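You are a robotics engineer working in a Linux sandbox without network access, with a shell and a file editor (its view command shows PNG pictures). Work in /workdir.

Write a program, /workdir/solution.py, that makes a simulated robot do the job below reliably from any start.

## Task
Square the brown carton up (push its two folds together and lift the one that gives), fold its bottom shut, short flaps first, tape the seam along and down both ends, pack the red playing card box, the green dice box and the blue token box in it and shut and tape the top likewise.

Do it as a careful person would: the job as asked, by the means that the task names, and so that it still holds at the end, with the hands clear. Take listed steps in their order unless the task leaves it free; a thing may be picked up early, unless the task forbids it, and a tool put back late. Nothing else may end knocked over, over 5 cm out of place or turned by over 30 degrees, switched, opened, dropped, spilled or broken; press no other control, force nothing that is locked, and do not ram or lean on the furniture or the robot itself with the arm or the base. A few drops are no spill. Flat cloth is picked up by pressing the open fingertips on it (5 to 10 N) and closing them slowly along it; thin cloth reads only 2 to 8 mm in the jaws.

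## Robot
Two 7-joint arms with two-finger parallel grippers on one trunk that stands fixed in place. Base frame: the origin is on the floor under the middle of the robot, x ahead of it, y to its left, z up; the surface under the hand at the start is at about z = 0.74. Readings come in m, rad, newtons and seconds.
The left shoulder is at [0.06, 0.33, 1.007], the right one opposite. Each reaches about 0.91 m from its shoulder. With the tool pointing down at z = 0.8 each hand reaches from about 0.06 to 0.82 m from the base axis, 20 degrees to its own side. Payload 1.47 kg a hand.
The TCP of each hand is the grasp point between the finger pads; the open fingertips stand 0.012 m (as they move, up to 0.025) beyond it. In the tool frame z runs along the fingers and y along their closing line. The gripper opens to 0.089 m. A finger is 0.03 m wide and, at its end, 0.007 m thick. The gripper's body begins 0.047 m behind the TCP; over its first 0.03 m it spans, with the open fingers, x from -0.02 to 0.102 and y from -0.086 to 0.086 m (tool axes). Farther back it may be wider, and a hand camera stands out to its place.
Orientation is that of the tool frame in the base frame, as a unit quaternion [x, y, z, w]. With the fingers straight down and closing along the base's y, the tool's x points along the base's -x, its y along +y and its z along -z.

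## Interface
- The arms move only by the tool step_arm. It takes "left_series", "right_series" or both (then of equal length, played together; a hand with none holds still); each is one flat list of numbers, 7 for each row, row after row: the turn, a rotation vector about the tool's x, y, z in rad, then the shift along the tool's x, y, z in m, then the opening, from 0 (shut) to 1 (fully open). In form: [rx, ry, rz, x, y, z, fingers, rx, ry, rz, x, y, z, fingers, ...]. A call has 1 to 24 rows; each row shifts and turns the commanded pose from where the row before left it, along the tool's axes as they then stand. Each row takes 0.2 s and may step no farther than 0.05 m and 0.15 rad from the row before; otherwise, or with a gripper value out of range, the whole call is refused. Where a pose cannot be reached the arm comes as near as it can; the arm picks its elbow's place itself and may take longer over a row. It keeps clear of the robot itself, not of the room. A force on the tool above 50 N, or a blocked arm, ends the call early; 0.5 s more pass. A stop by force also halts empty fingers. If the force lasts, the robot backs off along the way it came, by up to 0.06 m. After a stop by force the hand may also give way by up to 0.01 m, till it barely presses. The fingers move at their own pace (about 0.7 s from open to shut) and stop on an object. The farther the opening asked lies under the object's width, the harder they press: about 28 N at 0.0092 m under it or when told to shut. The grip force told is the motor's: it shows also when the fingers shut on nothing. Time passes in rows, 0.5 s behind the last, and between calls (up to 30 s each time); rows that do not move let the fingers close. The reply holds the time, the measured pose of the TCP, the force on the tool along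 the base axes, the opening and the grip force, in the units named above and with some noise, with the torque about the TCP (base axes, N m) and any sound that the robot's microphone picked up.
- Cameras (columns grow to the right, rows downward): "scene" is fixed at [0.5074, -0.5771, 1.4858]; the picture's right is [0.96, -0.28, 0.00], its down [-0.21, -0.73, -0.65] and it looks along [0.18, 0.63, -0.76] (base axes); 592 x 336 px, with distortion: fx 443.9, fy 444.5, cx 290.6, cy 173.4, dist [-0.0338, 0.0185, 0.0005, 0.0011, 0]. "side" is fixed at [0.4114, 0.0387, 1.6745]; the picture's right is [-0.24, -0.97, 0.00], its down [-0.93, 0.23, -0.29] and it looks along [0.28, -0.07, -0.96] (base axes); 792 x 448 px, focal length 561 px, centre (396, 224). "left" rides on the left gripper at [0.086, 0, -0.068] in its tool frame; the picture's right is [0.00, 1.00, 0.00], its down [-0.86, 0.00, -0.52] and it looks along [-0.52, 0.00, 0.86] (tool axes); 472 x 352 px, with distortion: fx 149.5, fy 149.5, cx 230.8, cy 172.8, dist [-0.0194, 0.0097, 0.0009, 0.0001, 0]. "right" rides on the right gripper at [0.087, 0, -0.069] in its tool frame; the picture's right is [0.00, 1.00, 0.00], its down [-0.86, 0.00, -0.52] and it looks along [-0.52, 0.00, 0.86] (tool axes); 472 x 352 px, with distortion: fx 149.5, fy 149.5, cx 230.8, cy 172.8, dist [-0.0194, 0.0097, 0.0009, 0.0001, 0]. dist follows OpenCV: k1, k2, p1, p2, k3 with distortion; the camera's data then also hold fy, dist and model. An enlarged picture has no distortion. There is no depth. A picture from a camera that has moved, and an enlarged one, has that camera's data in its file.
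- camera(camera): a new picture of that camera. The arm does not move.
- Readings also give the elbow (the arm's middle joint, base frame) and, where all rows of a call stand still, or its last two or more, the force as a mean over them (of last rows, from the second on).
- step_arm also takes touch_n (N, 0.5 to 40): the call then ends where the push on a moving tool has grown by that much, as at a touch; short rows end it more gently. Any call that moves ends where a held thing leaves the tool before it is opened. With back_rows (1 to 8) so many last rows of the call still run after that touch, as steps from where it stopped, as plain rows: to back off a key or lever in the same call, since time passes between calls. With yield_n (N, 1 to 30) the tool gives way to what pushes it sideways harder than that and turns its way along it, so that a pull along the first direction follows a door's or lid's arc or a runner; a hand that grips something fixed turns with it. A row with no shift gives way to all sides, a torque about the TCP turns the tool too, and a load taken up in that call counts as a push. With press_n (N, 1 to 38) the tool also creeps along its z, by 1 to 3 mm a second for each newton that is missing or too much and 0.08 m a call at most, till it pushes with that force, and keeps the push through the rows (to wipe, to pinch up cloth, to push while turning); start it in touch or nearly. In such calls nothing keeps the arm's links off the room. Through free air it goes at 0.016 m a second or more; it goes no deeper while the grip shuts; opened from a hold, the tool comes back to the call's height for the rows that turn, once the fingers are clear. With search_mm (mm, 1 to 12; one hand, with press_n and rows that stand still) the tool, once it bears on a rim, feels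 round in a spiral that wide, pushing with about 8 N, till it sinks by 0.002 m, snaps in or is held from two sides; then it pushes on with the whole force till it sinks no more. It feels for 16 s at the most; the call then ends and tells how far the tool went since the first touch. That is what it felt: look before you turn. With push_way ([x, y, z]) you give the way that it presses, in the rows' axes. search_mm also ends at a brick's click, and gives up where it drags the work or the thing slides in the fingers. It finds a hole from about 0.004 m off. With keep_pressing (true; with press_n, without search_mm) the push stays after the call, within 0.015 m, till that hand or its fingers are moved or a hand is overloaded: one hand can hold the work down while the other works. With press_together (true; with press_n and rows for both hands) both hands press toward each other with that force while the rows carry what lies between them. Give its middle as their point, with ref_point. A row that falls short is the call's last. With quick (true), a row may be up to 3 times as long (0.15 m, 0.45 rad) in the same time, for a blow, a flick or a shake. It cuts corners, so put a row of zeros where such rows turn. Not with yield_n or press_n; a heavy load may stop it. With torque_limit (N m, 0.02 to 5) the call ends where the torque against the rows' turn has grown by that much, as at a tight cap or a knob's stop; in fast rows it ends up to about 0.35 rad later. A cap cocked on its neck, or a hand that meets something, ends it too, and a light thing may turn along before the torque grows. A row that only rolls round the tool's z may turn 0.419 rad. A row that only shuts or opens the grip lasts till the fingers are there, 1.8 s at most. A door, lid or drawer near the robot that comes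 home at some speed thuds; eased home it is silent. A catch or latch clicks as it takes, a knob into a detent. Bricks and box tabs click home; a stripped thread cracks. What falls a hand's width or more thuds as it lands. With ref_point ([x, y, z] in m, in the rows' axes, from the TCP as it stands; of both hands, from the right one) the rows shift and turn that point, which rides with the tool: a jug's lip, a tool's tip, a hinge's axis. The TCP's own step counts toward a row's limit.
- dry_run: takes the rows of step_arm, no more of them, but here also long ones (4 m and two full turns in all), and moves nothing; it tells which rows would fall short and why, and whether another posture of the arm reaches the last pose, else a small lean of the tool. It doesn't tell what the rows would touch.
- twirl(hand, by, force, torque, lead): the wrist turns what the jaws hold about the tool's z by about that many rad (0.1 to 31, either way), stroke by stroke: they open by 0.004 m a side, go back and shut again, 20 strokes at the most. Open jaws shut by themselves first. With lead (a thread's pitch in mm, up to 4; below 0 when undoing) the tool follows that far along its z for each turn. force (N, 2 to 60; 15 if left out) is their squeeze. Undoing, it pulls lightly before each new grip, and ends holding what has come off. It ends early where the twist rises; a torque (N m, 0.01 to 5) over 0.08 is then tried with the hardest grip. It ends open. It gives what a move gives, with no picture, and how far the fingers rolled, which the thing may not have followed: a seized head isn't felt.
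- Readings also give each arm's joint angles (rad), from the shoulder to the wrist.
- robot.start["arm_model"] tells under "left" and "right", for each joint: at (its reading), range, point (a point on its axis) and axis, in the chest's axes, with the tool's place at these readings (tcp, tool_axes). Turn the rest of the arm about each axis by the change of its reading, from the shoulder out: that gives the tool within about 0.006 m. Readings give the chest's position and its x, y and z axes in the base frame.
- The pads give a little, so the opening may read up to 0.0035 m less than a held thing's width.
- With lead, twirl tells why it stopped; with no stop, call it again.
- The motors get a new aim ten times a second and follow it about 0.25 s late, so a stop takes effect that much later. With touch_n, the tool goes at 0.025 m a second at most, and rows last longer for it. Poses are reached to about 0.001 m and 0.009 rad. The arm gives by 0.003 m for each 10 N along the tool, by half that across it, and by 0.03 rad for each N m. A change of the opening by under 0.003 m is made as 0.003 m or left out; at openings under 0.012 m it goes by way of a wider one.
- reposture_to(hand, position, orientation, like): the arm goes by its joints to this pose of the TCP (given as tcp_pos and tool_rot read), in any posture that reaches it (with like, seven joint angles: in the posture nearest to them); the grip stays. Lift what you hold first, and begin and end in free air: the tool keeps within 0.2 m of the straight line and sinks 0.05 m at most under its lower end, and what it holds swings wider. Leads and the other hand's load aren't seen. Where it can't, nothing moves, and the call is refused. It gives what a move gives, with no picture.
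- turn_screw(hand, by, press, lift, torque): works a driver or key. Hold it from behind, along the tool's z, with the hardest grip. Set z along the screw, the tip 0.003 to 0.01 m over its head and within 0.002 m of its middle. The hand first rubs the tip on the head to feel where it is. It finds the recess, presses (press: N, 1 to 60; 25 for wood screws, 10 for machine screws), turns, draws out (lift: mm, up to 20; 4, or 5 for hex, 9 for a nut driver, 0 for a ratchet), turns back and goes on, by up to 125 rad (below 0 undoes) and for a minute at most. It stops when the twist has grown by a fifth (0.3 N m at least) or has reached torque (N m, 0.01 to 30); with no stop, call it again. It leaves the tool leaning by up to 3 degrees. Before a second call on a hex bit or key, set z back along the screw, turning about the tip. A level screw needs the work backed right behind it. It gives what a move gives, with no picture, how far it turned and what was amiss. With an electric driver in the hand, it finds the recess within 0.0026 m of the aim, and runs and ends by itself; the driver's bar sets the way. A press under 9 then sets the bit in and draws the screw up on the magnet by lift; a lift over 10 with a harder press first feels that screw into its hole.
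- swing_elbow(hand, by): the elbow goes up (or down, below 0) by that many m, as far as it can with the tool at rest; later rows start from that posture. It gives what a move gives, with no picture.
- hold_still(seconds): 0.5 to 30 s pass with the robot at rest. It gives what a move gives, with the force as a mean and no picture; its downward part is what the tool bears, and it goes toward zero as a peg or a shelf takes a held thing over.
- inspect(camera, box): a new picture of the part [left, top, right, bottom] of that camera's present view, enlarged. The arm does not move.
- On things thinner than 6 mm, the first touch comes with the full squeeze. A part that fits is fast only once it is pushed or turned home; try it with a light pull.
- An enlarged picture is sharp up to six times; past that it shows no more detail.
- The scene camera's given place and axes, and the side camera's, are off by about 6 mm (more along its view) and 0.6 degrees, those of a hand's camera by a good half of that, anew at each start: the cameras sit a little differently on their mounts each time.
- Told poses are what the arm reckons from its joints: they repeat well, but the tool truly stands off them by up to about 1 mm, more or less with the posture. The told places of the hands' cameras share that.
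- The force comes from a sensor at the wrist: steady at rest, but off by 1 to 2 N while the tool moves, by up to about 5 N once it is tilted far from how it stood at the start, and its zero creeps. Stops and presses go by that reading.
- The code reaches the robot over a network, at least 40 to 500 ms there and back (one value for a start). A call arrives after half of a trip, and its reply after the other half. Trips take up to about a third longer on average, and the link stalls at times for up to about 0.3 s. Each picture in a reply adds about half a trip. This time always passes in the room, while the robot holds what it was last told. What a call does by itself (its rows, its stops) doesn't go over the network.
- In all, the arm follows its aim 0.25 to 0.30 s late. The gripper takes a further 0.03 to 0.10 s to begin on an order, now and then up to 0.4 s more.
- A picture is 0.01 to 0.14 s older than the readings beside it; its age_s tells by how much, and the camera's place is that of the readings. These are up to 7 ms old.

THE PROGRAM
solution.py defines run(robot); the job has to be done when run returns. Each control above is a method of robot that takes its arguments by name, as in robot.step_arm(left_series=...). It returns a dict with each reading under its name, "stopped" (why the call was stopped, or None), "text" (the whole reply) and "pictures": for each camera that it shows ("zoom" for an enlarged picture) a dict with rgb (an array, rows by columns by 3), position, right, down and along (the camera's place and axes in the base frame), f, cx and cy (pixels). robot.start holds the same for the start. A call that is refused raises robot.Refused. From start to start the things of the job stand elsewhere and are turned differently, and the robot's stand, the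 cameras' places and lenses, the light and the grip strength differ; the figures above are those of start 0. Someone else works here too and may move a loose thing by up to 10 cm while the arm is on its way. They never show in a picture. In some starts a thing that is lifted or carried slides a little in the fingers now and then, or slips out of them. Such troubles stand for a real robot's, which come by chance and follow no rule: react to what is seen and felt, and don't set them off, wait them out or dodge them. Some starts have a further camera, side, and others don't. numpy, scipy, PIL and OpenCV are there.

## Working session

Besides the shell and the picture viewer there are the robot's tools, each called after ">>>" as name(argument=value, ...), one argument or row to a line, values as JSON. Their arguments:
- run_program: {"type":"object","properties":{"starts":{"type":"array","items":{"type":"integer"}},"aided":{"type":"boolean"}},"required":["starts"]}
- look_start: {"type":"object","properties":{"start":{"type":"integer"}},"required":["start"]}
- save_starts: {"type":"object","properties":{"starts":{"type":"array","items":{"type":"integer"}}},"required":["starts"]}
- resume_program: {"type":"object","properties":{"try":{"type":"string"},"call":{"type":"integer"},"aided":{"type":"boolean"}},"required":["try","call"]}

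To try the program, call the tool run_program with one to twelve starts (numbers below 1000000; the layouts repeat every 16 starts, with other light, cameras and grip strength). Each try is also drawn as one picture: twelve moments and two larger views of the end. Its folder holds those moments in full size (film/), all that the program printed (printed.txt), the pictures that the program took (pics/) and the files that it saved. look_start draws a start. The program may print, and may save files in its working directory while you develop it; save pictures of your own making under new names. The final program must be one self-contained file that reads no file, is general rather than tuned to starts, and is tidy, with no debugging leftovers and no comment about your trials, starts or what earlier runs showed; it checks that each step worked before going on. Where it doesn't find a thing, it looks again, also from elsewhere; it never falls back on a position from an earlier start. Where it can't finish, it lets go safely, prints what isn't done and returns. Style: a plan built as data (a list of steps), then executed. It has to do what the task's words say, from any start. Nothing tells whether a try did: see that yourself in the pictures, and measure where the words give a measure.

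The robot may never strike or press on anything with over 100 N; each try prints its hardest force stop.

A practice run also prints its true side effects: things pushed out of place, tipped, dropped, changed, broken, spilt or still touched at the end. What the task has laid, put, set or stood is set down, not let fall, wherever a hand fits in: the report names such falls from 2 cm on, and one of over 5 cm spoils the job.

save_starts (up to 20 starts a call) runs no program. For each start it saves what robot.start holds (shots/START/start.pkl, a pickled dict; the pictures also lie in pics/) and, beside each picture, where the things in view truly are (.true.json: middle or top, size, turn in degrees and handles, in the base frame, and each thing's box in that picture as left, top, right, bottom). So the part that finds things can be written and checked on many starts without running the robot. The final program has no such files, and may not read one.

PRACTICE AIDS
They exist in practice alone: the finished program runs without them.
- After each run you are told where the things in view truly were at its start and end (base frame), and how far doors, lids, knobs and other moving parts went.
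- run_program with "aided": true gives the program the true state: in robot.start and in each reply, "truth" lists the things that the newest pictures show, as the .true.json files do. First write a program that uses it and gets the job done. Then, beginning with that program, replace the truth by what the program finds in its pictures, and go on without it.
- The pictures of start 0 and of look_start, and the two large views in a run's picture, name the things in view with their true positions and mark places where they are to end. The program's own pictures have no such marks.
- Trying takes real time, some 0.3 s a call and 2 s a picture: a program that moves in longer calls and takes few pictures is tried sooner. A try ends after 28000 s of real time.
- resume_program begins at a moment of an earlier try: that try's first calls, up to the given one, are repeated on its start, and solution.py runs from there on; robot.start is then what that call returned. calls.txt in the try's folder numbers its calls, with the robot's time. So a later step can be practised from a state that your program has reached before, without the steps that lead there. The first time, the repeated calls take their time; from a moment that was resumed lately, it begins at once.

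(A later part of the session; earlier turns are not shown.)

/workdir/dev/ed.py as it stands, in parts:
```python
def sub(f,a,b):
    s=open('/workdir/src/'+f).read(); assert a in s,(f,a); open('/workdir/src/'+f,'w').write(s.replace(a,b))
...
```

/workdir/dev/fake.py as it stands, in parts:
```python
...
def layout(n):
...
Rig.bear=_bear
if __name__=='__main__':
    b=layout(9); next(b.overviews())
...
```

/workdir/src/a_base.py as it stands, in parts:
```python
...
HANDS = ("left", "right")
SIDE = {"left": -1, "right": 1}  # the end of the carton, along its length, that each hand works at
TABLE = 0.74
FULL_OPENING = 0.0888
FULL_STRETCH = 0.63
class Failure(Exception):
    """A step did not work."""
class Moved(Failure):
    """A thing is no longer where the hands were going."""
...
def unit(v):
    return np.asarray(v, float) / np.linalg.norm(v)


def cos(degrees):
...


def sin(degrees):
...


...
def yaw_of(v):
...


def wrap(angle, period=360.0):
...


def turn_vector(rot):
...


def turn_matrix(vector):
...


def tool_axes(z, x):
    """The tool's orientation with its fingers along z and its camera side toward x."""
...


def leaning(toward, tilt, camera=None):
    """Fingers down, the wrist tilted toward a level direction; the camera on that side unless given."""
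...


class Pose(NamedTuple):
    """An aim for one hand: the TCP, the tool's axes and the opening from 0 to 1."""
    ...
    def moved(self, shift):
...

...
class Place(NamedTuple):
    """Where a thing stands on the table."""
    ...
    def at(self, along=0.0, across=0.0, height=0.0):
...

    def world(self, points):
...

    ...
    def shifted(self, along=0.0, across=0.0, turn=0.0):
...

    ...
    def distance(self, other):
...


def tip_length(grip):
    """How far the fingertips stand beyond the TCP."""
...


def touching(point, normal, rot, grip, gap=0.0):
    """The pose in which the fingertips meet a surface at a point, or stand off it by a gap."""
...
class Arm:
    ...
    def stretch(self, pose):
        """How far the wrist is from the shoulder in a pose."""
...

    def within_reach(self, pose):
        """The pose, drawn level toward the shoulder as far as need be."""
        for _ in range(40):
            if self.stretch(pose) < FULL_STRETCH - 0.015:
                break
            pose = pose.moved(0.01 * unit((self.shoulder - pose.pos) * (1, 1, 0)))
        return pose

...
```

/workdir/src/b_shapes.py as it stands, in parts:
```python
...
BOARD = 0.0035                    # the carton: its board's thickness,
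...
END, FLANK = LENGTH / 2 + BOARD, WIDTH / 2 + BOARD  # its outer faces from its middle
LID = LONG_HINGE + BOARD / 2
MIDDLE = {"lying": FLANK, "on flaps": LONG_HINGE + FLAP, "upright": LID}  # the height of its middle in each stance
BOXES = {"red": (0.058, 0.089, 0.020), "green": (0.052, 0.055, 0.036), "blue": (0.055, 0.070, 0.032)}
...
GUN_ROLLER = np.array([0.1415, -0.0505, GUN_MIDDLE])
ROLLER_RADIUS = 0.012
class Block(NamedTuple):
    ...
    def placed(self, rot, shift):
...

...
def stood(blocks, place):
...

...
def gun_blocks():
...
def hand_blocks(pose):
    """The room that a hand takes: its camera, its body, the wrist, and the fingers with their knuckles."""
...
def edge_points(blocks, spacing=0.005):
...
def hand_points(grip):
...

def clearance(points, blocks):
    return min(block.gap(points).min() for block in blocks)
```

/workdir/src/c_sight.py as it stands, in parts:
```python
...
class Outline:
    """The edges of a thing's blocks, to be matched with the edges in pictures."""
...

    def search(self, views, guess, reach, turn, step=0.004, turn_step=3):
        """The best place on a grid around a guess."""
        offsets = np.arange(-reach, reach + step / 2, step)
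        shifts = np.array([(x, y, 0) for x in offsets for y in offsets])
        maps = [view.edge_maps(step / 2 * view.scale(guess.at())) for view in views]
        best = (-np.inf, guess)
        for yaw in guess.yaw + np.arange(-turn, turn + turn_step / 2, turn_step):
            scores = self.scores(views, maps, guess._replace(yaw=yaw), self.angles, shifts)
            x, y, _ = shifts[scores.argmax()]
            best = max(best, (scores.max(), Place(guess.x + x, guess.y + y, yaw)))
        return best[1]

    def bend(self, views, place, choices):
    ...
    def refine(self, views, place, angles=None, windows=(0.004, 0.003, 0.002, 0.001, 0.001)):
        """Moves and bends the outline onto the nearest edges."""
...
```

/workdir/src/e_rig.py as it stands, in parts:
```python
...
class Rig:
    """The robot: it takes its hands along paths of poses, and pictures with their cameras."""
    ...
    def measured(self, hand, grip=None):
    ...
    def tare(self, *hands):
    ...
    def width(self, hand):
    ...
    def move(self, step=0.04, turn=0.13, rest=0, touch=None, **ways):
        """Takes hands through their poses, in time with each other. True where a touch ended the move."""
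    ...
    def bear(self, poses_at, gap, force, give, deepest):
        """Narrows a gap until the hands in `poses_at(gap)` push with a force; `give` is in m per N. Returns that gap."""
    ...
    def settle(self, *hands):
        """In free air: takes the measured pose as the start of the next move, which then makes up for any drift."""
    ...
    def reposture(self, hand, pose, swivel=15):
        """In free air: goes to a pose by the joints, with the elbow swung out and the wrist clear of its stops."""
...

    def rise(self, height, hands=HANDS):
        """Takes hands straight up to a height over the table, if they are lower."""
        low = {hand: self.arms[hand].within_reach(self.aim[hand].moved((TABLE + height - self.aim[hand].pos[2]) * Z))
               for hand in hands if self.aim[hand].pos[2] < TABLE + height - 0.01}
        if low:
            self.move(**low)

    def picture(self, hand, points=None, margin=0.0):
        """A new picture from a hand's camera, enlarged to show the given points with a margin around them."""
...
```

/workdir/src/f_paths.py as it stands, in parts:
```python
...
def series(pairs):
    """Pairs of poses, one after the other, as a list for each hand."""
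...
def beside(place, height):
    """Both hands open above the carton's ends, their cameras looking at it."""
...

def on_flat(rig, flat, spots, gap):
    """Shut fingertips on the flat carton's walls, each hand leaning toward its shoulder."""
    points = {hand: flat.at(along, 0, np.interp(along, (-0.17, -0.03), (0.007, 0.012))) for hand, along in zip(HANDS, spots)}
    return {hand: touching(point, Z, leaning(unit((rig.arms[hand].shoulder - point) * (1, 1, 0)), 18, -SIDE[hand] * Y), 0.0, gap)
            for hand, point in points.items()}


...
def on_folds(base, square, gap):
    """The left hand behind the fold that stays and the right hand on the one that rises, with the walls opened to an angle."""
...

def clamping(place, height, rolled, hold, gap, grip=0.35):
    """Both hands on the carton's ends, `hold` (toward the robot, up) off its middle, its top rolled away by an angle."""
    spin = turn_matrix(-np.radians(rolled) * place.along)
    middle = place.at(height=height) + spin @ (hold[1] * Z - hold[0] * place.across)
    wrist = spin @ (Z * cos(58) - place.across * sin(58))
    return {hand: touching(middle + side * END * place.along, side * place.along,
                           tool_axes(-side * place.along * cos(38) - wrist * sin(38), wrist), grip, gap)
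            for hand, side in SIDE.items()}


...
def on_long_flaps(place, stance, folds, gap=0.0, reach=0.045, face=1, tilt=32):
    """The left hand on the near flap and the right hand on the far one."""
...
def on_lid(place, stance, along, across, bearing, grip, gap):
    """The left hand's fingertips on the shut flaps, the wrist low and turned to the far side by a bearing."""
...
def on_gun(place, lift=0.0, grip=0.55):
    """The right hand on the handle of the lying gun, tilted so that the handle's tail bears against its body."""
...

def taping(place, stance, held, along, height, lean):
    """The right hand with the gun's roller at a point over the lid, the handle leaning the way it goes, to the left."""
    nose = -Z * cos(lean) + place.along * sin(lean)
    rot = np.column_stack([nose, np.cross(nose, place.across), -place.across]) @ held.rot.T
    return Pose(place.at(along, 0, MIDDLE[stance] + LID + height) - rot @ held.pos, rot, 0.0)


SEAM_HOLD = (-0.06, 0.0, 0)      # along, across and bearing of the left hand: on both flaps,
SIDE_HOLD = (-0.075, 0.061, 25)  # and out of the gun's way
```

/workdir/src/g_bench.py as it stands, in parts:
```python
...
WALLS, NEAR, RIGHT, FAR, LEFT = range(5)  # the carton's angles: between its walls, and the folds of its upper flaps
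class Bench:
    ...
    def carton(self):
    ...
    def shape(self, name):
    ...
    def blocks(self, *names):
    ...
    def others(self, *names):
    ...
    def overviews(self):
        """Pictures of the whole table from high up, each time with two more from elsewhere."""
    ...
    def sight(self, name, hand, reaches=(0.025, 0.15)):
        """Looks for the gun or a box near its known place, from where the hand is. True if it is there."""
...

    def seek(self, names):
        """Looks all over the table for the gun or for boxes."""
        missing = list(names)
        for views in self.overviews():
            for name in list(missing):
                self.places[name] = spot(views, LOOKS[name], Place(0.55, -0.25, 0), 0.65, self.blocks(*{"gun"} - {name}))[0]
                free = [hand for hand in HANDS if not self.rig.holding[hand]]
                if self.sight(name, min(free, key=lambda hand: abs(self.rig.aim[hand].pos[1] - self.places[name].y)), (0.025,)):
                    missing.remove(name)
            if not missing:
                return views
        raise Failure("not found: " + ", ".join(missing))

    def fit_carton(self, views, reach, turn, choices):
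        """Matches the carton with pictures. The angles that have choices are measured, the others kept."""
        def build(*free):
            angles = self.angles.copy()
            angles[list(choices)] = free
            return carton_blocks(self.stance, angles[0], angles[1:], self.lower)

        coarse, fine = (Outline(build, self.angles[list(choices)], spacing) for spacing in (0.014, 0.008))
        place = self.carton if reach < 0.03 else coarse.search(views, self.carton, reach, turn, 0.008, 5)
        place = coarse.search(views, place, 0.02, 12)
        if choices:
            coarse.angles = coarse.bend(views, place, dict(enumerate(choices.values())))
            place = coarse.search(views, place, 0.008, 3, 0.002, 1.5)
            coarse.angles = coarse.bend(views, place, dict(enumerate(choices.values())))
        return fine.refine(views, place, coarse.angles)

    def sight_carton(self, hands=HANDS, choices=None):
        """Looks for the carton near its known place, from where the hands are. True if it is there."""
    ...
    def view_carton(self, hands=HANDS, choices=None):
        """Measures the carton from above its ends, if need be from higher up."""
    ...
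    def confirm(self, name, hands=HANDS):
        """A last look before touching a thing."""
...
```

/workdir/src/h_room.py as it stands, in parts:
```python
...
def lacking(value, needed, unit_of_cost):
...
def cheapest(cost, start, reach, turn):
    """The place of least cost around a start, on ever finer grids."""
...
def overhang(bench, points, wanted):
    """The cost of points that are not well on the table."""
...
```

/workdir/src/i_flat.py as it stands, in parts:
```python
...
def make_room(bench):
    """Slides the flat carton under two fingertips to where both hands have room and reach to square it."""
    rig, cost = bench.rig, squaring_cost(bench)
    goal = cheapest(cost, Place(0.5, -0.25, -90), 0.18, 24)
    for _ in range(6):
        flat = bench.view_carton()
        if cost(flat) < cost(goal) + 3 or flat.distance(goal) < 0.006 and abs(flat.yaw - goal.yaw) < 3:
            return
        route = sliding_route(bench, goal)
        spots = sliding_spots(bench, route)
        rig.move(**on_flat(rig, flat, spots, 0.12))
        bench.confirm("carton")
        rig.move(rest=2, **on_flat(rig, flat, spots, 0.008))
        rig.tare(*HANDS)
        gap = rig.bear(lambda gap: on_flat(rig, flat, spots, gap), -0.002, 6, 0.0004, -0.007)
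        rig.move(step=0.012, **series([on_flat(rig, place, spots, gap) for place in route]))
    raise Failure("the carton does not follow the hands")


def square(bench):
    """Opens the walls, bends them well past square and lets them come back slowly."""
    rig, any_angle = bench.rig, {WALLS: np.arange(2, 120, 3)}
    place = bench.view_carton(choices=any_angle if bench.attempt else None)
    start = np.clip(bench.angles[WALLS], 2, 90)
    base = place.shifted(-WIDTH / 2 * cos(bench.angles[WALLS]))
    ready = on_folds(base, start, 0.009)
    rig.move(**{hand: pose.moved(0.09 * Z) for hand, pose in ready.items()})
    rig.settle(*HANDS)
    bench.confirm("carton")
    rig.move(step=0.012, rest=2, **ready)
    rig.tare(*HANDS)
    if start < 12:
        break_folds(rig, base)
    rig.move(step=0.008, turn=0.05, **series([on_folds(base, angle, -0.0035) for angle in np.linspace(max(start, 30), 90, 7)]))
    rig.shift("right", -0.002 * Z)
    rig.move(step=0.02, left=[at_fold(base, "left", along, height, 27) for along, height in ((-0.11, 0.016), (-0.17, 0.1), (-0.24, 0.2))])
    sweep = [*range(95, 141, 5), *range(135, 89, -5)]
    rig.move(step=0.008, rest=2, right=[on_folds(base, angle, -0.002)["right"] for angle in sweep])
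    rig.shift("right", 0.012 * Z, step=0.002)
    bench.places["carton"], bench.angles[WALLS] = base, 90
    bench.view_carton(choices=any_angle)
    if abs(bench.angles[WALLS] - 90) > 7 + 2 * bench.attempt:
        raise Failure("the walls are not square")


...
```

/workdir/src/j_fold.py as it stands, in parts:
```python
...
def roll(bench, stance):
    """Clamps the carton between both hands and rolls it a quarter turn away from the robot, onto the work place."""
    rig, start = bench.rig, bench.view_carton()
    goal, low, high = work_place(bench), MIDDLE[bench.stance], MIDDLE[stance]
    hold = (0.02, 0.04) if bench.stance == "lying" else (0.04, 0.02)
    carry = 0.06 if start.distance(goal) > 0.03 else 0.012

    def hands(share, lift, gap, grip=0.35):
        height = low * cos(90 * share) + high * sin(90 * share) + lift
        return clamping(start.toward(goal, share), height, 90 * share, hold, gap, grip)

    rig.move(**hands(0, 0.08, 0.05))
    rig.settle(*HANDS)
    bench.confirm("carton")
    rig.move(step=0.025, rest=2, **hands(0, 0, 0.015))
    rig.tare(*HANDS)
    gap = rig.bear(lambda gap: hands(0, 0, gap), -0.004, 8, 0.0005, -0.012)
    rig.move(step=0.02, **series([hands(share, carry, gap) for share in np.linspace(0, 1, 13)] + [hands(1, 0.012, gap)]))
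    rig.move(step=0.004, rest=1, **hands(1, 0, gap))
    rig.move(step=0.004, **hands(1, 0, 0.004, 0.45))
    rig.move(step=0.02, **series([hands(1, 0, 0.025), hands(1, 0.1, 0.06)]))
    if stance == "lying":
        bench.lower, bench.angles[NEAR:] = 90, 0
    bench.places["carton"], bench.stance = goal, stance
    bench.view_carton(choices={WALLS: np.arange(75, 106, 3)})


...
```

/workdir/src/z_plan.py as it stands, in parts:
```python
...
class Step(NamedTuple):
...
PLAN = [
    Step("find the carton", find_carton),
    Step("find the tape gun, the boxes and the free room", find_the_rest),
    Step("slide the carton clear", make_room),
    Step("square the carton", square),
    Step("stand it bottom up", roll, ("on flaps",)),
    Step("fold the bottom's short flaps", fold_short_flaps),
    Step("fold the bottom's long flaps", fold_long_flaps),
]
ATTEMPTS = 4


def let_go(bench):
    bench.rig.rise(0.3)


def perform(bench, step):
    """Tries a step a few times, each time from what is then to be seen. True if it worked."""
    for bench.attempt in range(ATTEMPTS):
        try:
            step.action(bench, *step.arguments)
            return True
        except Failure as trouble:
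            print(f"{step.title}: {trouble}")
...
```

View /workdir/m.png

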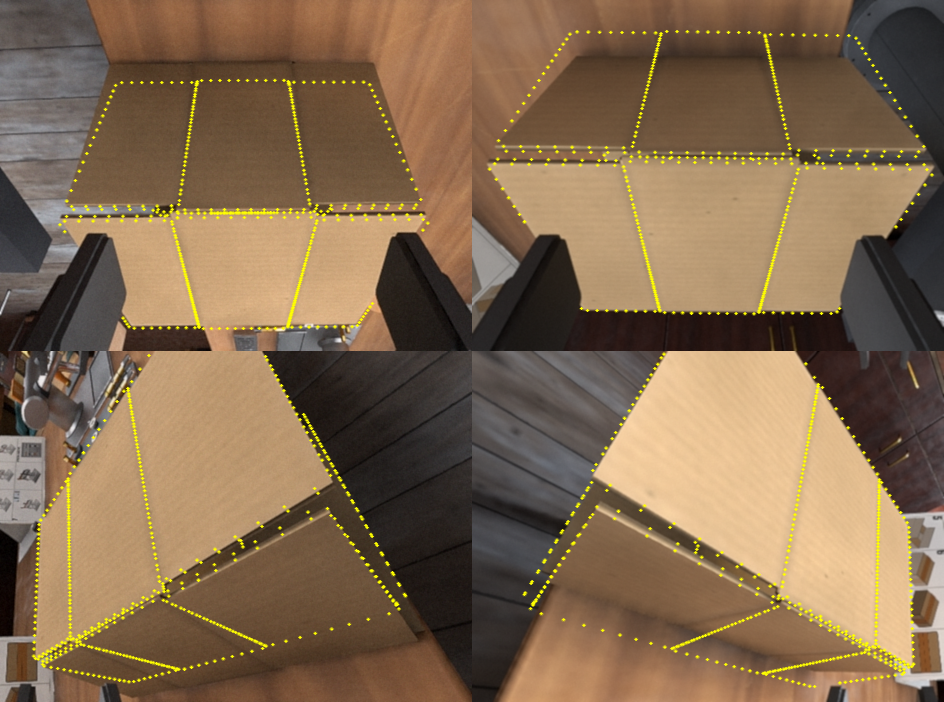

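```bash
cd /workdir/dev; python - <<'E'
from ed import *
sub('c_sight.py','''    def search(self, views, guess, reach, turn, step=0.004, turn_step=3):
        """The best place on a grid around a guess."""''','''    def search(self, views, guess, reach, turn, step=0.004, turn_step=3, shapes=None):
        """The best place on a grid around a guess. Of several shapes, given by their angles, the best is kept."""''')
sub('c_sight.py','''        best = (-np.inf, guess)
        for yaw in guess.yaw + np.arange(-turn, turn + turn_step / 2, turn_step):
            scores = self.scores(views, maps, guess._replace(yaw=yaw), self.angles, shifts)
            x, y, _ = shifts[scores.argmax()]
            best = max(best, (scores.max(), Place(guess.x + x, guess.y + y, yaw)))
        return best[1]
''','''        found = []
        for angles, yaw in itertools.product(shapes or [self.angles], guess.yaw + np.arange(-turn, turn + turn_step / 2, turn_step)):
            scores = self.scores(views, maps, guess._replace(yaw=yaw), angles, shifts)
            x, y, _ = shifts[scores.argmax()]
            found.append((scores.max(), Place(guess.x + x, guess.y + y, yaw), tuple(angles)))
        _, place, self.angles = max(found)
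        return place
''')
sub('g_bench.py','''        place = coarse.search(views, place, 0.02, 12)
        if choices:''','''        shapes = [(angle, *coarse.angles[1:]) for angle in choices.get(WALLS, ())]
        place = coarse.search(views, place, 0.02 + 0.001 * len(shapes), 12, shapes=shapes)
        if choices:''')
sub('f_paths.py','''    return {hand: touching(point, Z, leaning(unit((rig.arms[hand].shoulder - point) * (1, 1, 0)), 18, -SIDE[hand] * Y), 0.0, gap)
            for hand, point in points.items()}
''','''    return {hand: fingering(rig.arms[hand], point, gap) for hand, point in points.items()}
''')
sub('f_paths.py','''def on_flat(rig, flat, spots, gap):
    """Shut fingertips on the flat carton's walls, each hand leaning toward its shoulder."""
''','''def fingering(arm, point, gap):
    """Shut fingertips on top of a point, the hand leaning toward its shoulder as far as reach demands."""
    back = (arm.shoulder - point) * (1, 1, 0)
    tilt = np.interp(np.linalg.norm(back), (0.55, 0.7, 0.86), (0, 18, 50))
    return touching(point, Z, leaning(unit(back), tilt, SIDE[arm.hand] * np.cross(Z, back)), 0.0, gap)


def on_flat(rig, flat, spots, gap):
''')
sub('f_paths.py','''def clamping(place, height, rolled, hold, gap, grip=0.35):
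    """Both hands on the carton's ends, `hold` (toward the robot, up) off its middle, its top rolled away by an angle."""''',
'''def clamping(place, height, rolled, hold, gap, grip=0.35):
    """Both hands on the carton's ends, `hold` (toward the robot, up) off its middle, its top rolled away by an angle."""''')
sub('f_paths.py','tool_axes(-side * place.along * cos(38) - wrist * sin(38), wrist)','tool_axes(-side * place.along * cos(48) - wrist * sin(48), -wrist)')
sub('i_flat.py','''        rig.move(step=0.012, **series([on_flat(rig, place, spots, gap) for place in route]))
''','''        rig.move(step=0.012, **series([on_flat(rig, place, spots, gap) for place in route]))
        bench.places["carton"] = route[-1]
''')
sub('i_flat.py','-0.002, 6, 0.0004, -0.007)','-0.003, 6, 0.0006, -0.009)')
sub('i_flat.py','np.arange(2, 120, 3)','np.arange(2, 120, 6)')
sub('i_flat.py','''    sweep = [*range(95, 141, 5), *range(135, 89, -5)]
    rig.move(step=0.008, rest=2, right=[on_folds(base, angle, -0.002)["right"] for angle in sweep])
''','''    rig.move(step=0.013, rest=2, right=[on_folds(base, angle, -0.002)["right"] for angle in range(95, 146, 5)])
    rig.move(step=0.008, rest=2, right=[on_folds(base, angle, -0.002)["right"].moved(np.interp(angle, (90, 120), (0.004, 0)) * Z)
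                                        for angle in range(140, 89, -5)])
''')
sub('j_fold.py','''    hold = (0.02, 0.04) if bench.stance == "lying" else (0.04, 0.02)
''','''    hold, spread = ((0.015, 0.032), 0.55) if bench.stance == "lying" else ((0.04, 0.015), 0.35)
''')
sub('j_fold.py','''    def hands(share, lift, gap, grip=0.35):''','''    def hands(share, lift, gap, grip=spread):''')
sub('j_fold.py','hands(1, 0, 0.004, 0.45)','hands(1, 0, 0.004, spread + 0.1)')
sub('j_fold.py','np.arange(75, 106, 3)','np.arange(74, 107, 4)')
sub('f_paths.py','''

SEAM_HOLD''','''

class Grasp(NamedTuple):
    """How a hand holds a box: which way its fingers close, its tilt about that line, and how far off the middle."""
    hand: str
    turn: float
    tilt: float
    offset: float

    def pose(self, colour, place, lift=0.0, margin=0.0):
        """The hand at a box that stands `lift` above the table, with a margin between each finger and the box."""
        place, size = place.shifted(turn=self.turn), BOXES[colour]
        grip = min((size[int(self.turn) // 90 % 2] + 2 * margin) / FULL_OPENING, 1.0)
        rot = leaning(place.across, self.tilt)
        tips = place.at(0, self.offset, lift + max(size[2] - 0.016, 0.004 + 0.015 * abs(sin(self.tilt))))
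        return Pose(tips - rot[:, 2] * tip_length(0.63), rot, grip)


SEAM_HOLD''')
sub('g_bench.py','''    def seek(self, names):''','''    def in_hand(self, hand, grasped):
        """How the thing in a hand hangs, as a pose in the tool's axes; `grasped` is the hand at the thing lying at the origin."""
        name, pose = self.rig.holding[hand], self.rig.measured(hand)
        rot = grasped.rot @ pose.rot.T
        points = (edge_points(stood(self.shape(name), Place(0, 0, 0)), 0.02) - grasped.pos) @ rot + pose.pos
        views = [self.rig.picture(hand, points, 0.02).placed(rot, grasped.pos - rot @ pose.pos)]

        def hanging(droop, sunk):
            pivot, spin = grasped.pos - TABLE * Z, turn_matrix(np.radians(droop) * grasped.rot[:, 1])
            return spin, pivot - spin @ pivot - 0.001 * sunk * Z

        outline = Outline(lambda *slip: [block.placed(*hanging(*slip)) for block in self.shape(name)], (0, 0), 0.004)
        shapes = list(itertools.product(range(-12, 13, 4), range(-3, 10, 3)))
        fit = outline.refine(views, outline.search(views, Place(0, 0, 0), 0.015, 0, 0.003, shapes=shapes))
        if fit.support < 0.4:
            raise Failure(f"the {name} is not in the hand as it should be")
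        spin, shift = hanging(*fit.angles)
        return Pose((fit.place.world(shift) - grasped.pos) @ grasped.rot, grasped.rot.T @ fit.place.axes @ spin, pose.grip)

    def seek(self, names):''')
sub('f_paths.py','''def taping(place, stance, held, along, height, lean):
    """The right hand with the gun's roller at a point over the lid, the handle leaning the way it goes, to the left."""
    nose = -Z * cos(lean) + place.along * sin(lean)
    rot = np.column_stack([nose, np.cross(nose, place.across), -place.across]) @ held.rot.T
    return Pose(place.at(along, 0, MIDDLE[stance] + LID + height) - rot @ held.pos, rot, 0.0)
''','''def carrying(held, origin, axes):
    """The hand's pose that gives a held thing an origin and axes."""
    rot = axes @ held.rot.T
    return Pose(origin - rot @ held.pos, rot, held.grip)


def taping(place, stance, held, along, height, lean, facing=0.0, push=0.0):
    """The right hand with the gun's roller at a point over the lid, the handle leaning the way it goes, to the left.

    The pose allows for the arm's give under a push on a surface that faces up (0), right (90) or left (-90).
    """
    nose = -Z * cos(lean) + place.along * sin(lean)
    axes = np.column_stack([nose, np.cross(nose, place.across), -place.across])
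    force = -push * (Z * cos(facing) + place.along * sin(facing))
    swing = place.along * cos(lean - 10) + Z * sin(lean - 10)
    give = force * (0.0008, 0.0008, 0.0004) + 0.0012 * swing * (swing @ force)
    return carrying(held, place.at(along, 0, MIDDLE[stance] + LID + height) + give - axes @ GUN_ROLLER, axes)
''')
E
cat > /workdir/src/k_tape.py <<'E'


# ---------------------------------------------------------------------------- steps: taping

ON_END, ON_LID = END + ROLLER_RADIUS, ROLLER_RADIUS
# The roller's way: along, height, the gun's lean, and which way the surface faces.
STRIP_START = [(ON_END, -0.062, 5, 90), (ON_END, -0.035, 5, 90), (ON_END, -0.006, 5, 90), (0.1125, 0.004, 5, 55),
               (0.106, 0.01, 5, 25), (0.095, ON_LID, 5, 0), (0.07, ON_LID, 5, 0), (0.045, ON_LID, 5, 0)]
STRIP_REST = [(0.02, ON_LID, 10, 0), (-0.005, ON_LID, 12, 0), (-0.03, ON_LID, 18, 0), (-0.055, ON_LID, 28, 0),
              (-0.075, ON_LID, 37, 0), (-0.093, ON_LID, 46, 0)]
STRIP_END = [(-0.106, 0.01, 47, -25), (-0.1125, 0.004, 47, -55), (-ON_END, -0.008, 47, -90), (-ON_END, -0.028, 47, -90),
             (-ON_END, -0.05, 47, -90), (-ON_END, -0.07, 47, -90)]
ROLLER_FORCE = 6.5


def take_gun(bench):
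    rig = bench.rig
    if rig.holding["right"]:
        return
    rig.rise(0.33, ["right"])
    rig.reposture("right", on_gun(bench.places["gun"], 0.28), 25)
    rig.move(right=on_gun(bench.places["gun"], 0.14))
    if not bench.sight("gun", "right"):
        bench.seek(["gun"])
        raise Moved("the gun is not where it was")
    place = bench.places["gun"]
    rig.move(right=on_gun(place, 0.07))
    rig.settle("right")
    bench.confirm("gun", ["right"])
    if rig.move(step=0.01, touch=10, right=on_gun(place)):
        raise Failure("the hand meets something above the handle")
    rig.grip(right=0.0)
    if abs(rig.width("right") - 0.022) > 0.004:
        rig.grip(right=0.55)
        raise Failure("the handle is not between the fingers")
    rig.holding["right"] = "gun"
    rig.shift("right", 0.03 * Z, step=0.006)


def tape(bench):
    """With the left hand holding the flaps down, rolls one strip up the right end, along the seam and down the left end."""
    rig, stance = bench.rig, bench.stance
    grasped = on_gun(Place(0, 0, 0))
    held = Pose((TABLE * Z - grasped.pos) @ grasped.rot, grasped.rot.T, 0.0)
    aloft = 0.26 - MIDDLE[stance] - LID
    rig.rise(0.4, ["right"])
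    rig.reposture("right", taping(bench.carton, stance, held, END + 0.12, aloft, 5), 50)
    place = bench.view_carton(["left"])
    held = bench.in_hand("right", grasped)
    push = ROLLER_FORCE

    def gun(*where):
        return taping(place, stance, held, *where)

    def left(hold, grip, gap):
        return on_lid(place, stance, *hold, grip, gap)

    def roll_along(way):
        nonlocal push
        for *where, facing in way:
            for _ in range(4):
                rig.move(step=0.007, turn=0.06, rest=2, right=gun(*where, facing, push))
                missing = ROLLER_FORCE - rig.force("right") @ (Z * cos(facing) + place.along * sin(facing))
                if facing % 90:
                    push = ROLLER_FORCE
                    break
                push += np.clip(0.8 * missing, -5, 5)
                if missing < 2:
                    break
            else:
                raise Failure("the roller does not bear on the carton")

    rig.move(left=[left(SEAM_HOLD, 0.75, 0.1), left(SEAM_HOLD, 0.75, 0.05)], rest=2)
    rig.tare("left")
    rig.move(step=0.005, left=[left(SEAM_HOLD, grip, gap) for grip, gap in ((0.65, 0.02), (0.5, 0), (0.3, -0.003))])
    rig.bear(lambda gap: {"left": left(SEAM_HOLD, 0.2, gap)}, -0.006, 12, 0.0006, -0.016)
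    rig.move(rest=2, right=[gun(ON_END + 0.04, 0.0, 5), gun(ON_END + 0.015, -0.062, 5)])
    rig.tare("right")
    rig.sounds.clear()
    roll_along(STRIP_START)
    if "rip" not in rig.sounds:
        raise Failure("the tape has not taken hold")
    rig.move(step=0.02, rest=2, left=[left(SEAM_HOLD, 0.3, 0.025), left(SIDE_HOLD, 0.0, 0.025), left(SIDE_HOLD, 0.0, 0.008)])
    rig.tare("left")
    rig.bear(lambda gap: {"left": left(SIDE_HOLD, 0.0, gap)}, -0.006, 12, 0.0006, -0.016)
    roll_along(STRIP_REST)
    rig.zero["right"] += place.along * (rig.force("right") @ place.along)
    roll_along(STRIP_END)
    rig.sounds.clear()
    for lean in (41, 36, 31, 26):
        rig.move(step=0.005, turn=0.05, rest=2, right=gun(-ON_END, -0.07, lean, -90, push))
        if "snap" in rig.sounds:
            break
    rig.move(step=0.006, right=gun(-ON_END - 0.02, -0.066, 35))
    rig.move(left=[left(SIDE_HOLD, 0.0, 0.02), left(SIDE_HOLD, 0.0, 0.04).moved(0.03 * place.across)])
    rig.move(step=0.025, right=[gun(-ON_END - 0.02, 0.06, 25), gun(0.0, 0.08, 10), gun(END + 0.12, aloft, 5)])
    bench.angles[NEAR:] = 90
    bench.view_carton(["left"])


def return_gun(bench):
    rig, place = bench.rig, bench.places["gun"]
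    rig.reposture("right", on_gun(place, 0.37, 0.0), 25)
    rig.move(right=on_gun(place, 0.08, 0.0))
    rig.settle("right")
    laid = carrying(bench.in_hand("right", on_gun(Place(0, 0, 0))), place.at(), place.axes)
    rig.move(step=0.02, right=laid.moved(0.015 * Z))
    rig.move(step=0.003, touch=3, right=laid.moved(-0.006 * Z))
    rig.holding["right"] = None
    rig.grip(right=0.55)
    rig.move(step=0.02, right=on_gun(place, 0.14))
    if not bench.sight("gun", "right"):
        raise Failure("the gun does not lie where it was put")
    rig.rise(0.33, ["right"])
    rig.reposture("right", beside(bench.carton, 0.36)["right"], 25)
E
cat > /workdir/src/l_pack.py <<'E'


# ---------------------------------------------------------------------------- steps: packing

# Across and height of each box in the carton. They are stacked in the middle, so that the short flaps can dip past them.
SEATS = {"red": (0.0, BOARD), "green": (-0.034, BOARD + 0.02), "blue": (0.031, BOARD + 0.02)}


def spread_flaps(bench):
    """Bends the long flaps outward to make room for a hand."""
    rig, place = bench.rig, bench.view_carton()

    def hands(fold, gap=0.0, reach=0.055):
        return on_long_flaps(place, "upright", fold, gap, reach, -1, 20)

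    start = bench.angles[[NEAR, FAR]]
    rig.move(**series([hands(start, 0.004, 0.11), hands(start, 0.004)]))
    rig.move(step=0.012, rest=1, **series([hands(folds) for folds in np.linspace(start, -85, 10)]))
    rig.move(step=0.015, **series([hands(fold) for fold in range(-75, -24, 10)] + [hands(-20, 0.004, 0.11)]))
    bench.angles[[NEAR, FAR]] = -38
    bench.view_carton(choices=dict.fromkeys((NEAR, FAR), np.arange(-70, 20, 4)))
    if bench.angles[[NEAR, FAR]].max() > -22:
        raise Failure("a long flap is still in the way")


def seat(carton, colour, grasp, turn):
    return carton.shifted(0, SEATS[colour][0], turn - grasp.turn)


def choose_grasp(bench, colour):
    """The grasp, and the hand's turn in the carton, with the most room and reach at both ends; and its cost."""
    place, size = bench.places[colour], BOXES[colour]
    around, inside = bench.others(colour), bench.blocks("carton", *bench.packed)
    options = []
    for tilt, offset, turn in itertools.product(range(-30, 31, 10), np.linspace(-1, 1, 7) * (size[1] / 2 - 0.016), (0, 180)):
        grasp = Grasp("left", 0, tilt, offset)
        packing = grasp.pose(colour, seat(bench.carton, colour, grasp, turn), SEATS[colour][1], 0.005)
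        there = lacking(hand_room(packing, inside), 0.006, 0.002) + (tilt / 25) ** 2 + (offset / 0.02) ** 2
        for hand, way in itertools.product(HANDS, range(0, 360, 90 if size[1] < 0.06 else 180)):
            arm, grasp = bench.rig.arms[hand], Grasp(hand, way, tilt, offset)
            picking = grasp.pose(colour, place, 0, 0.01)
            cost = there + lacking([FULL_STRETCH - arm.stretch(pose) for pose in (picking, picking.moved(0.08 * Z), packing.moved(0.18 * Z))], 0.01, 0.004)
            cost += lacking([145 - abs(arm.twist(pose) + 12) for pose in (picking, packing)], 0, 6)
            if cost < 100:
                options.append((cost + lacking(hand_room(picking, around), 0.006, 0.001), grasp, turn))
    return min(options, default=(np.inf, None, None))


def look_at_box(bench, colour):
    """Brings the nearer hand above a box and measures its place. Returns that hand."""
    rig, place = bench.rig, bench.places[colour]
    hand = "left" if place.y > bench.carton.y - 0.1 else "right"
    step_aside(bench, hand)
    ahead = unit((place.at() - rig.arms[hand].shoulder) * (1, 1, 0))
    rig.swing(hand, rig.arms[hand].within_reach(Pose(place.at(height=0.24) - 0.06 * ahead, leaning(-ahead, 12, ahead), 1.0)))
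    if not bench.sight(colour, hand):
        bench.seek([colour])
        raise Moved(f"the {colour} box is not where it was")
    return hand


def step_aside(bench, working):
    """Lifts both hands over the flaps and takes the idle one out of the way."""
    rig, idle = bench.rig, HANDS[working == "left"]
    rig.rise(0.24)
    rig.swing(idle, Pose(np.array([0.42, -0.55 * SIDE[idle] - 0.1, TABLE + 0.3]), tool_axes(-Z, -SIDE[idle] * Y), 1.0))


def draw_near(bench, colour, hand):
    """Slides a box under a fingertip to where it can be grasped."""
    rig, arm, start = bench.rig, bench.rig.arms[hand], bench.places[colour]
    around = bench.others(colour)

    def cost(place):
        way = np.linspace(start.at(height=0.01), place.at(height=0.01), 6)
        return (lacking(clearance(way[2:], around), 0.055, 0.01) + lacking(clearance(way[-1:] + [0 * Z, 0.1 * Z], around), 0.09, 0.015)
                + lacking(0.64, np.linalg.norm((place.at() - arm.shoulder)[:2]), 0.01) + overhang(bench, [place.at()], 0.06)
                + ((place.distance(start) - 0.04) / 0.08) ** 2)

    goal = cheapest(cost, start, 0.18, 0)

    def finger(place, gap):
        return {hand: fingering(arm, place.at(height=BOXES[colour][2]), gap)}

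    rig.swing(hand, arm.within_reach(finger(start, 0.18)[hand]))
    rig.move(rest=2, **{hand: [finger(start, gap)[hand] for gap in (0.05, 0.008)]})
    rig.tare(hand)
    gap = rig.bear(lambda gap: finger(start, gap), -0.002, 4, 0.0006, -0.008)
    rig.move(step=0.01, **{hand: [finger(goal, gap)[hand], finger(goal, 0.02)[hand]]})
    bench.places[colour] = goal


def pack(bench, colour):
    rig = bench.rig
    for _ in range(3):
        looking = look_at_box(bench, colour)
        cost, grasp, turn = choose_grasp(bench, colour)
        if cost < 12:
            break
        draw_near(bench, colour, looking)
    else:
        raise Failure(f"the {colour} box cannot be grasped")
    hand, place, floor = grasp.hand, bench.places[colour], SEATS[colour][1]
    step_aside(bench, hand)
    rig.swing(hand, rig.arms[hand].within_reach(grasp.pose(colour, place, 0.2, 0.015)))
    rig.move(**{hand: grasp.pose(colour, place, 0.06, 0.015)})
    rig.settle(hand)
    bench.confirm(colour, [hand])
    if rig.move(step=0.01, touch=6, **{hand: grasp.pose(colour, place, 0, 0.01)}):
        raise Failure(f"the hand meets something at the {colour} box")
    shut = grasp.pose(colour, Place(0, 0, 0), 0, -0.002)
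    rig.grip(**{hand: shut.grip})
    if rig.reading[hand + "_grasp_force"] < 5:
        rig.grip(**{hand: 1.0})
        raise Failure(f"the {colour} box is not between the fingers")
    rig.holding[hand] = colour
    rig.shift(hand, 0.05 * Z, step=0.015)
    rig.rise(0.22, [hand])
    rig.swing(hand, grasp.pose(colour, seat(bench.carton, colour, grasp, turn), 0.19, -0.002))
    rig.settle(hand)
    if not bench.sight_carton([hand]):
        raise Failure("the carton is not under the hand")
    held, goal = bench.in_hand(hand, shut), seat(bench.carton, colour, grasp, turn)
    rig.move(step=0.025, **{hand: [carrying(held, goal.at(height=height), goal.axes) for height in (0.17, floor + 0.045)]})
    rig.move(step=0.004, touch=3, **{hand: carrying(held, goal.at(height=floor - 0.004), goal.axes)})
    rig.holding[hand] = None
    rig.grip(**{hand: shut.grip + 0.16})
    rig.shift(hand, 0.06 * Z, step=0.015)
    bench.packed.append(colour)
    bench.places[colour] = goal
    rig.rise(0.22, [hand])
E
python - <<'E'
from ed import *
sub('b_shapes.py','''def clearance(points, blocks):
    return min(block.gap(points).min() for block in blocks)
''','''def clearance(points, blocks):
    return min(block.gap(points).min() for block in blocks)


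def hand_room(pose, blocks):
    return clearance(hand_points(round(pose.grip, 2)) @ pose.rot.T + pose.pos, blocks)
''')
sub('a_base.py','''    def within_reach(self, pose):''','''    def twist(self, pose):
        """How far the camera is turned outward from straight ahead of the arm; the wrist can do from -180 to 160."""
        return wrap(SIDE[self.hand] * (yaw_of(pose.pos - self.shoulder) - yaw_of(np.cross(Z, pose.rot[:, 1]))) + 12) - 12

    def within_reach(self, pose):''')
sub('e_rig.py','''    def rise(self, height''','''    def swing(self, hand, pose):
        """In free air, fingers downward: goes to a pose, turning the way round that the wrist allows."""
        arm, start = self.arms[hand], self.aim[hand]
        turn = np.radians(wrap(yaw_of(pose.pos - arm.shoulder) - yaw_of(start.pos - arm.shoulder))
                          - SIDE[hand] * (arm.twist(pose) - arm.twist(start))) * Z
        lean = turn_vector((turn_matrix(turn) @ start.rot).T @ pose.rot)
        self.move(**{hand: [Pose(start.pos + share * (pose.pos - start.pos), turn_matrix(share * turn) @ start.rot @ turn_matrix(share * lean),
                                 pose.grip) for share in (1 / 3, 2 / 3, 1)]})

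    def rise(self, height''')
sub('z_plan.py','''    Step("fold the bottom's long flaps", fold_long_flaps),
''','''    Step("fold the bottom's long flaps", fold_long_flaps),
    Step("take the tape gun", take_gun),
    Step("tape the bottom", tape),
    Step("put the gun back", return_gun),
    Step("lay the carton on its side", roll, ("lying",)),
    Step("stand it upright", roll, ("upright",)),
    Step("spread the top's long flaps", spread_flaps),
    Step("pack the red playing card box", pack, ("red",)),
    Step("pack the green dice box", pack, ("green",)),
    Step("pack the blue token box", pack, ("blue",)),
    Step("fold the top's short flaps", fold_short_flaps),
    Step("fold the top's long flaps", fold_long_flaps),
    Step("take the tape gun again", take_gun),
    Step("tape the top", tape),
    Step("put the gun back for good", return_gun),
''')
E
python - <<'E'
s=open('/workdir/dev/fake.py').read()
s=s[:s.index("if __name__")]+'''Bench.in_hand=lambda s,hand,g: Pose((TABLE*Z-g.pos)@g.rot,g.rot.T,s.rig.aim[hand].grip)
class Loud(list):
    def __contains__(s,x): return True
def _force(s,hand):
    f=sys._getframe(1)
    if f.f_code.co_name=='roll_along': l=f.f_locals; return 6.5*(Z*cos(l['facing'])+l['place'].along*sin(l['facing']))
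    return np.zeros(3)
Rig.force=_force
def segd(a,b,c,d):
    A=np.linspace(a,b,8);B=np.linspace(c,d,8); return np.linalg.norm(A[:,None]-B,axis=-1).min()
def dry(n,stop=99):
    b=layout(n); b.rig.sounds=Loud(); b.rig.reading.update(left_grasp_force=20,right_grasp_force=20); last={}; worst={}; T=[b.rig.robot.t]
    def flag(k,e,v,lim):
        key=(e['w'].split('>')[0]+('>'+e['w'].split('>')[-1] if '>' in e['w'] else ''),e['h'][0],k)
        if v<lim: worst[key]=min(worst.get(key,9e9),v)
    def check(e):
        h=e['h']; last[h]=e; P=e['P']; o=last.get(HANDS[h=='left'])
        flag('J%d'%(e['room'].argmin()+1),e,e['room'].min(),.12); flag('sw-',e,e['sw'],-35); flag('sw+',e,-e['sw'],-100)
        arm=np.concatenate([np.linspace(P[3],P[5],6),np.linspace(P[5],e['pose'].pos-.15*e['pose'].rot[:,2],4)])
        flag('armz',e,arm[:,2].min()-TABLE,.12); flag('mast',e,np.linalg.norm(arm[:,:2]-(-.1,0),axis=1).min(),.2)
        flag('armleaf',e,clearance(arm,b.blocks('leaflet')),.06)
        pts=hand_points(round(float(e['pose'].grip),1))[::5]@e['pose'].rot.T+e['pose'].pos
        if b.rig.holding[h]=='gun':
            g=on_gun(Place(0,0,0)); gp=(edge_points(stood(gun_blocks(),Place(0,0,0)),.02)-g.pos)@g.rot@e['pose'].rot.T+e['pose'].pos; pts=np.r_[pts,gp]
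            if 'repost' in e['w']: flag('guncarton',e,clearance(gp,b.blocks('carton')),.04); flag('gunlow',e,gp[:,2].min()-TABLE,.12)
        e['pts']=pts
        for k in b.places:
            if k in b.packed or k==b.rig.holding[h] or k=='gun' and 'gun' in e['w'] or k in cur.arguments: continue
            if k=='carton' and not any(w in e['w'] for w in('repost','swing','stand_by','gun','pack')) or k=='carton' and 'rise' in e['w']: continue
            flag(k,e,clearance(pts,b.blocks(k)),.008 if k!='carton' else .003)
        if o:
            flag('hands',e,min(clearance(pts,hand_blocks(o['pose'])),clearance(o['pts'],hand_blocks(e['pose']))),.008)
            flag('arms',e,min(segd(P[i],P[j],o['P'][k],o['P'][l]) for i,j in((1,3),(3,5),(5,6)) for k,l in((1,3),(3,5),(5,6))),.13)
    next(b.overviews()); b.rig.robot.check=check; out=[]
    for i,cur in list(enumerate(PLAN))[2:stop]:
        try: cur.action(b,*cur.arguments)
        except Failure as e: out.append('%d FAIL %s'%(i,e)); b.rig.holding=dict.fromkeys(HANDS); stop=0
        out+=['%d %s %s %s %.3g'%(i,*k,v) for k,v in worst.items()]; worst.clear()
        if not stop: break
    print('L%d'%n,np.round(b.carton,2),'t%.0f'%b.rig.robot.t,' | '.join(out))
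if __name__=='__main__':
    stop=[int(a[5:]) for a in sys.argv if a.startswith('stop=')]
    for n in [int(a) for a in sys.argv[1:] if a.isdigit()] or range(16): dry(n,*stop)
'''
open('/workdir/dev/fake.py','w').write(s)
E
time python fake.py 9
```

```text
L9 [  0.51  -0.18 -82.6 ] t466 6 fold_long_flaps l hands -0.0053 | 6 fold_long_flaps r hands -0.0053 | 8 tape>reposture r J7 0.0702 | 8 tape r J7 0.0435 | 10 roll l sw- -42.6 | 10 roll l mast 0.147 | 10 roll l J5 0.0344 | 12 spread_flaps r hands 0.00699 | 12 spread_flaps l hands 0.00699 | 13 pack l carton -0.00166 | 14 pack>swing r sw- -51.4 | 14 pack r sw- -51.8 | 14 pack>rise r sw- -51.8 | 17 fold_long_flaps l hands -0.00534 | 17 fold_long_flaps r hands -0.00534 | 19 tape>reposture r J7 0.0702 | 19 tape>roll_along r arms 0.105 | 19 tape r J7 0.0521
real	0m8.106s
user	0m8.135s
sys	0m0.092s
```

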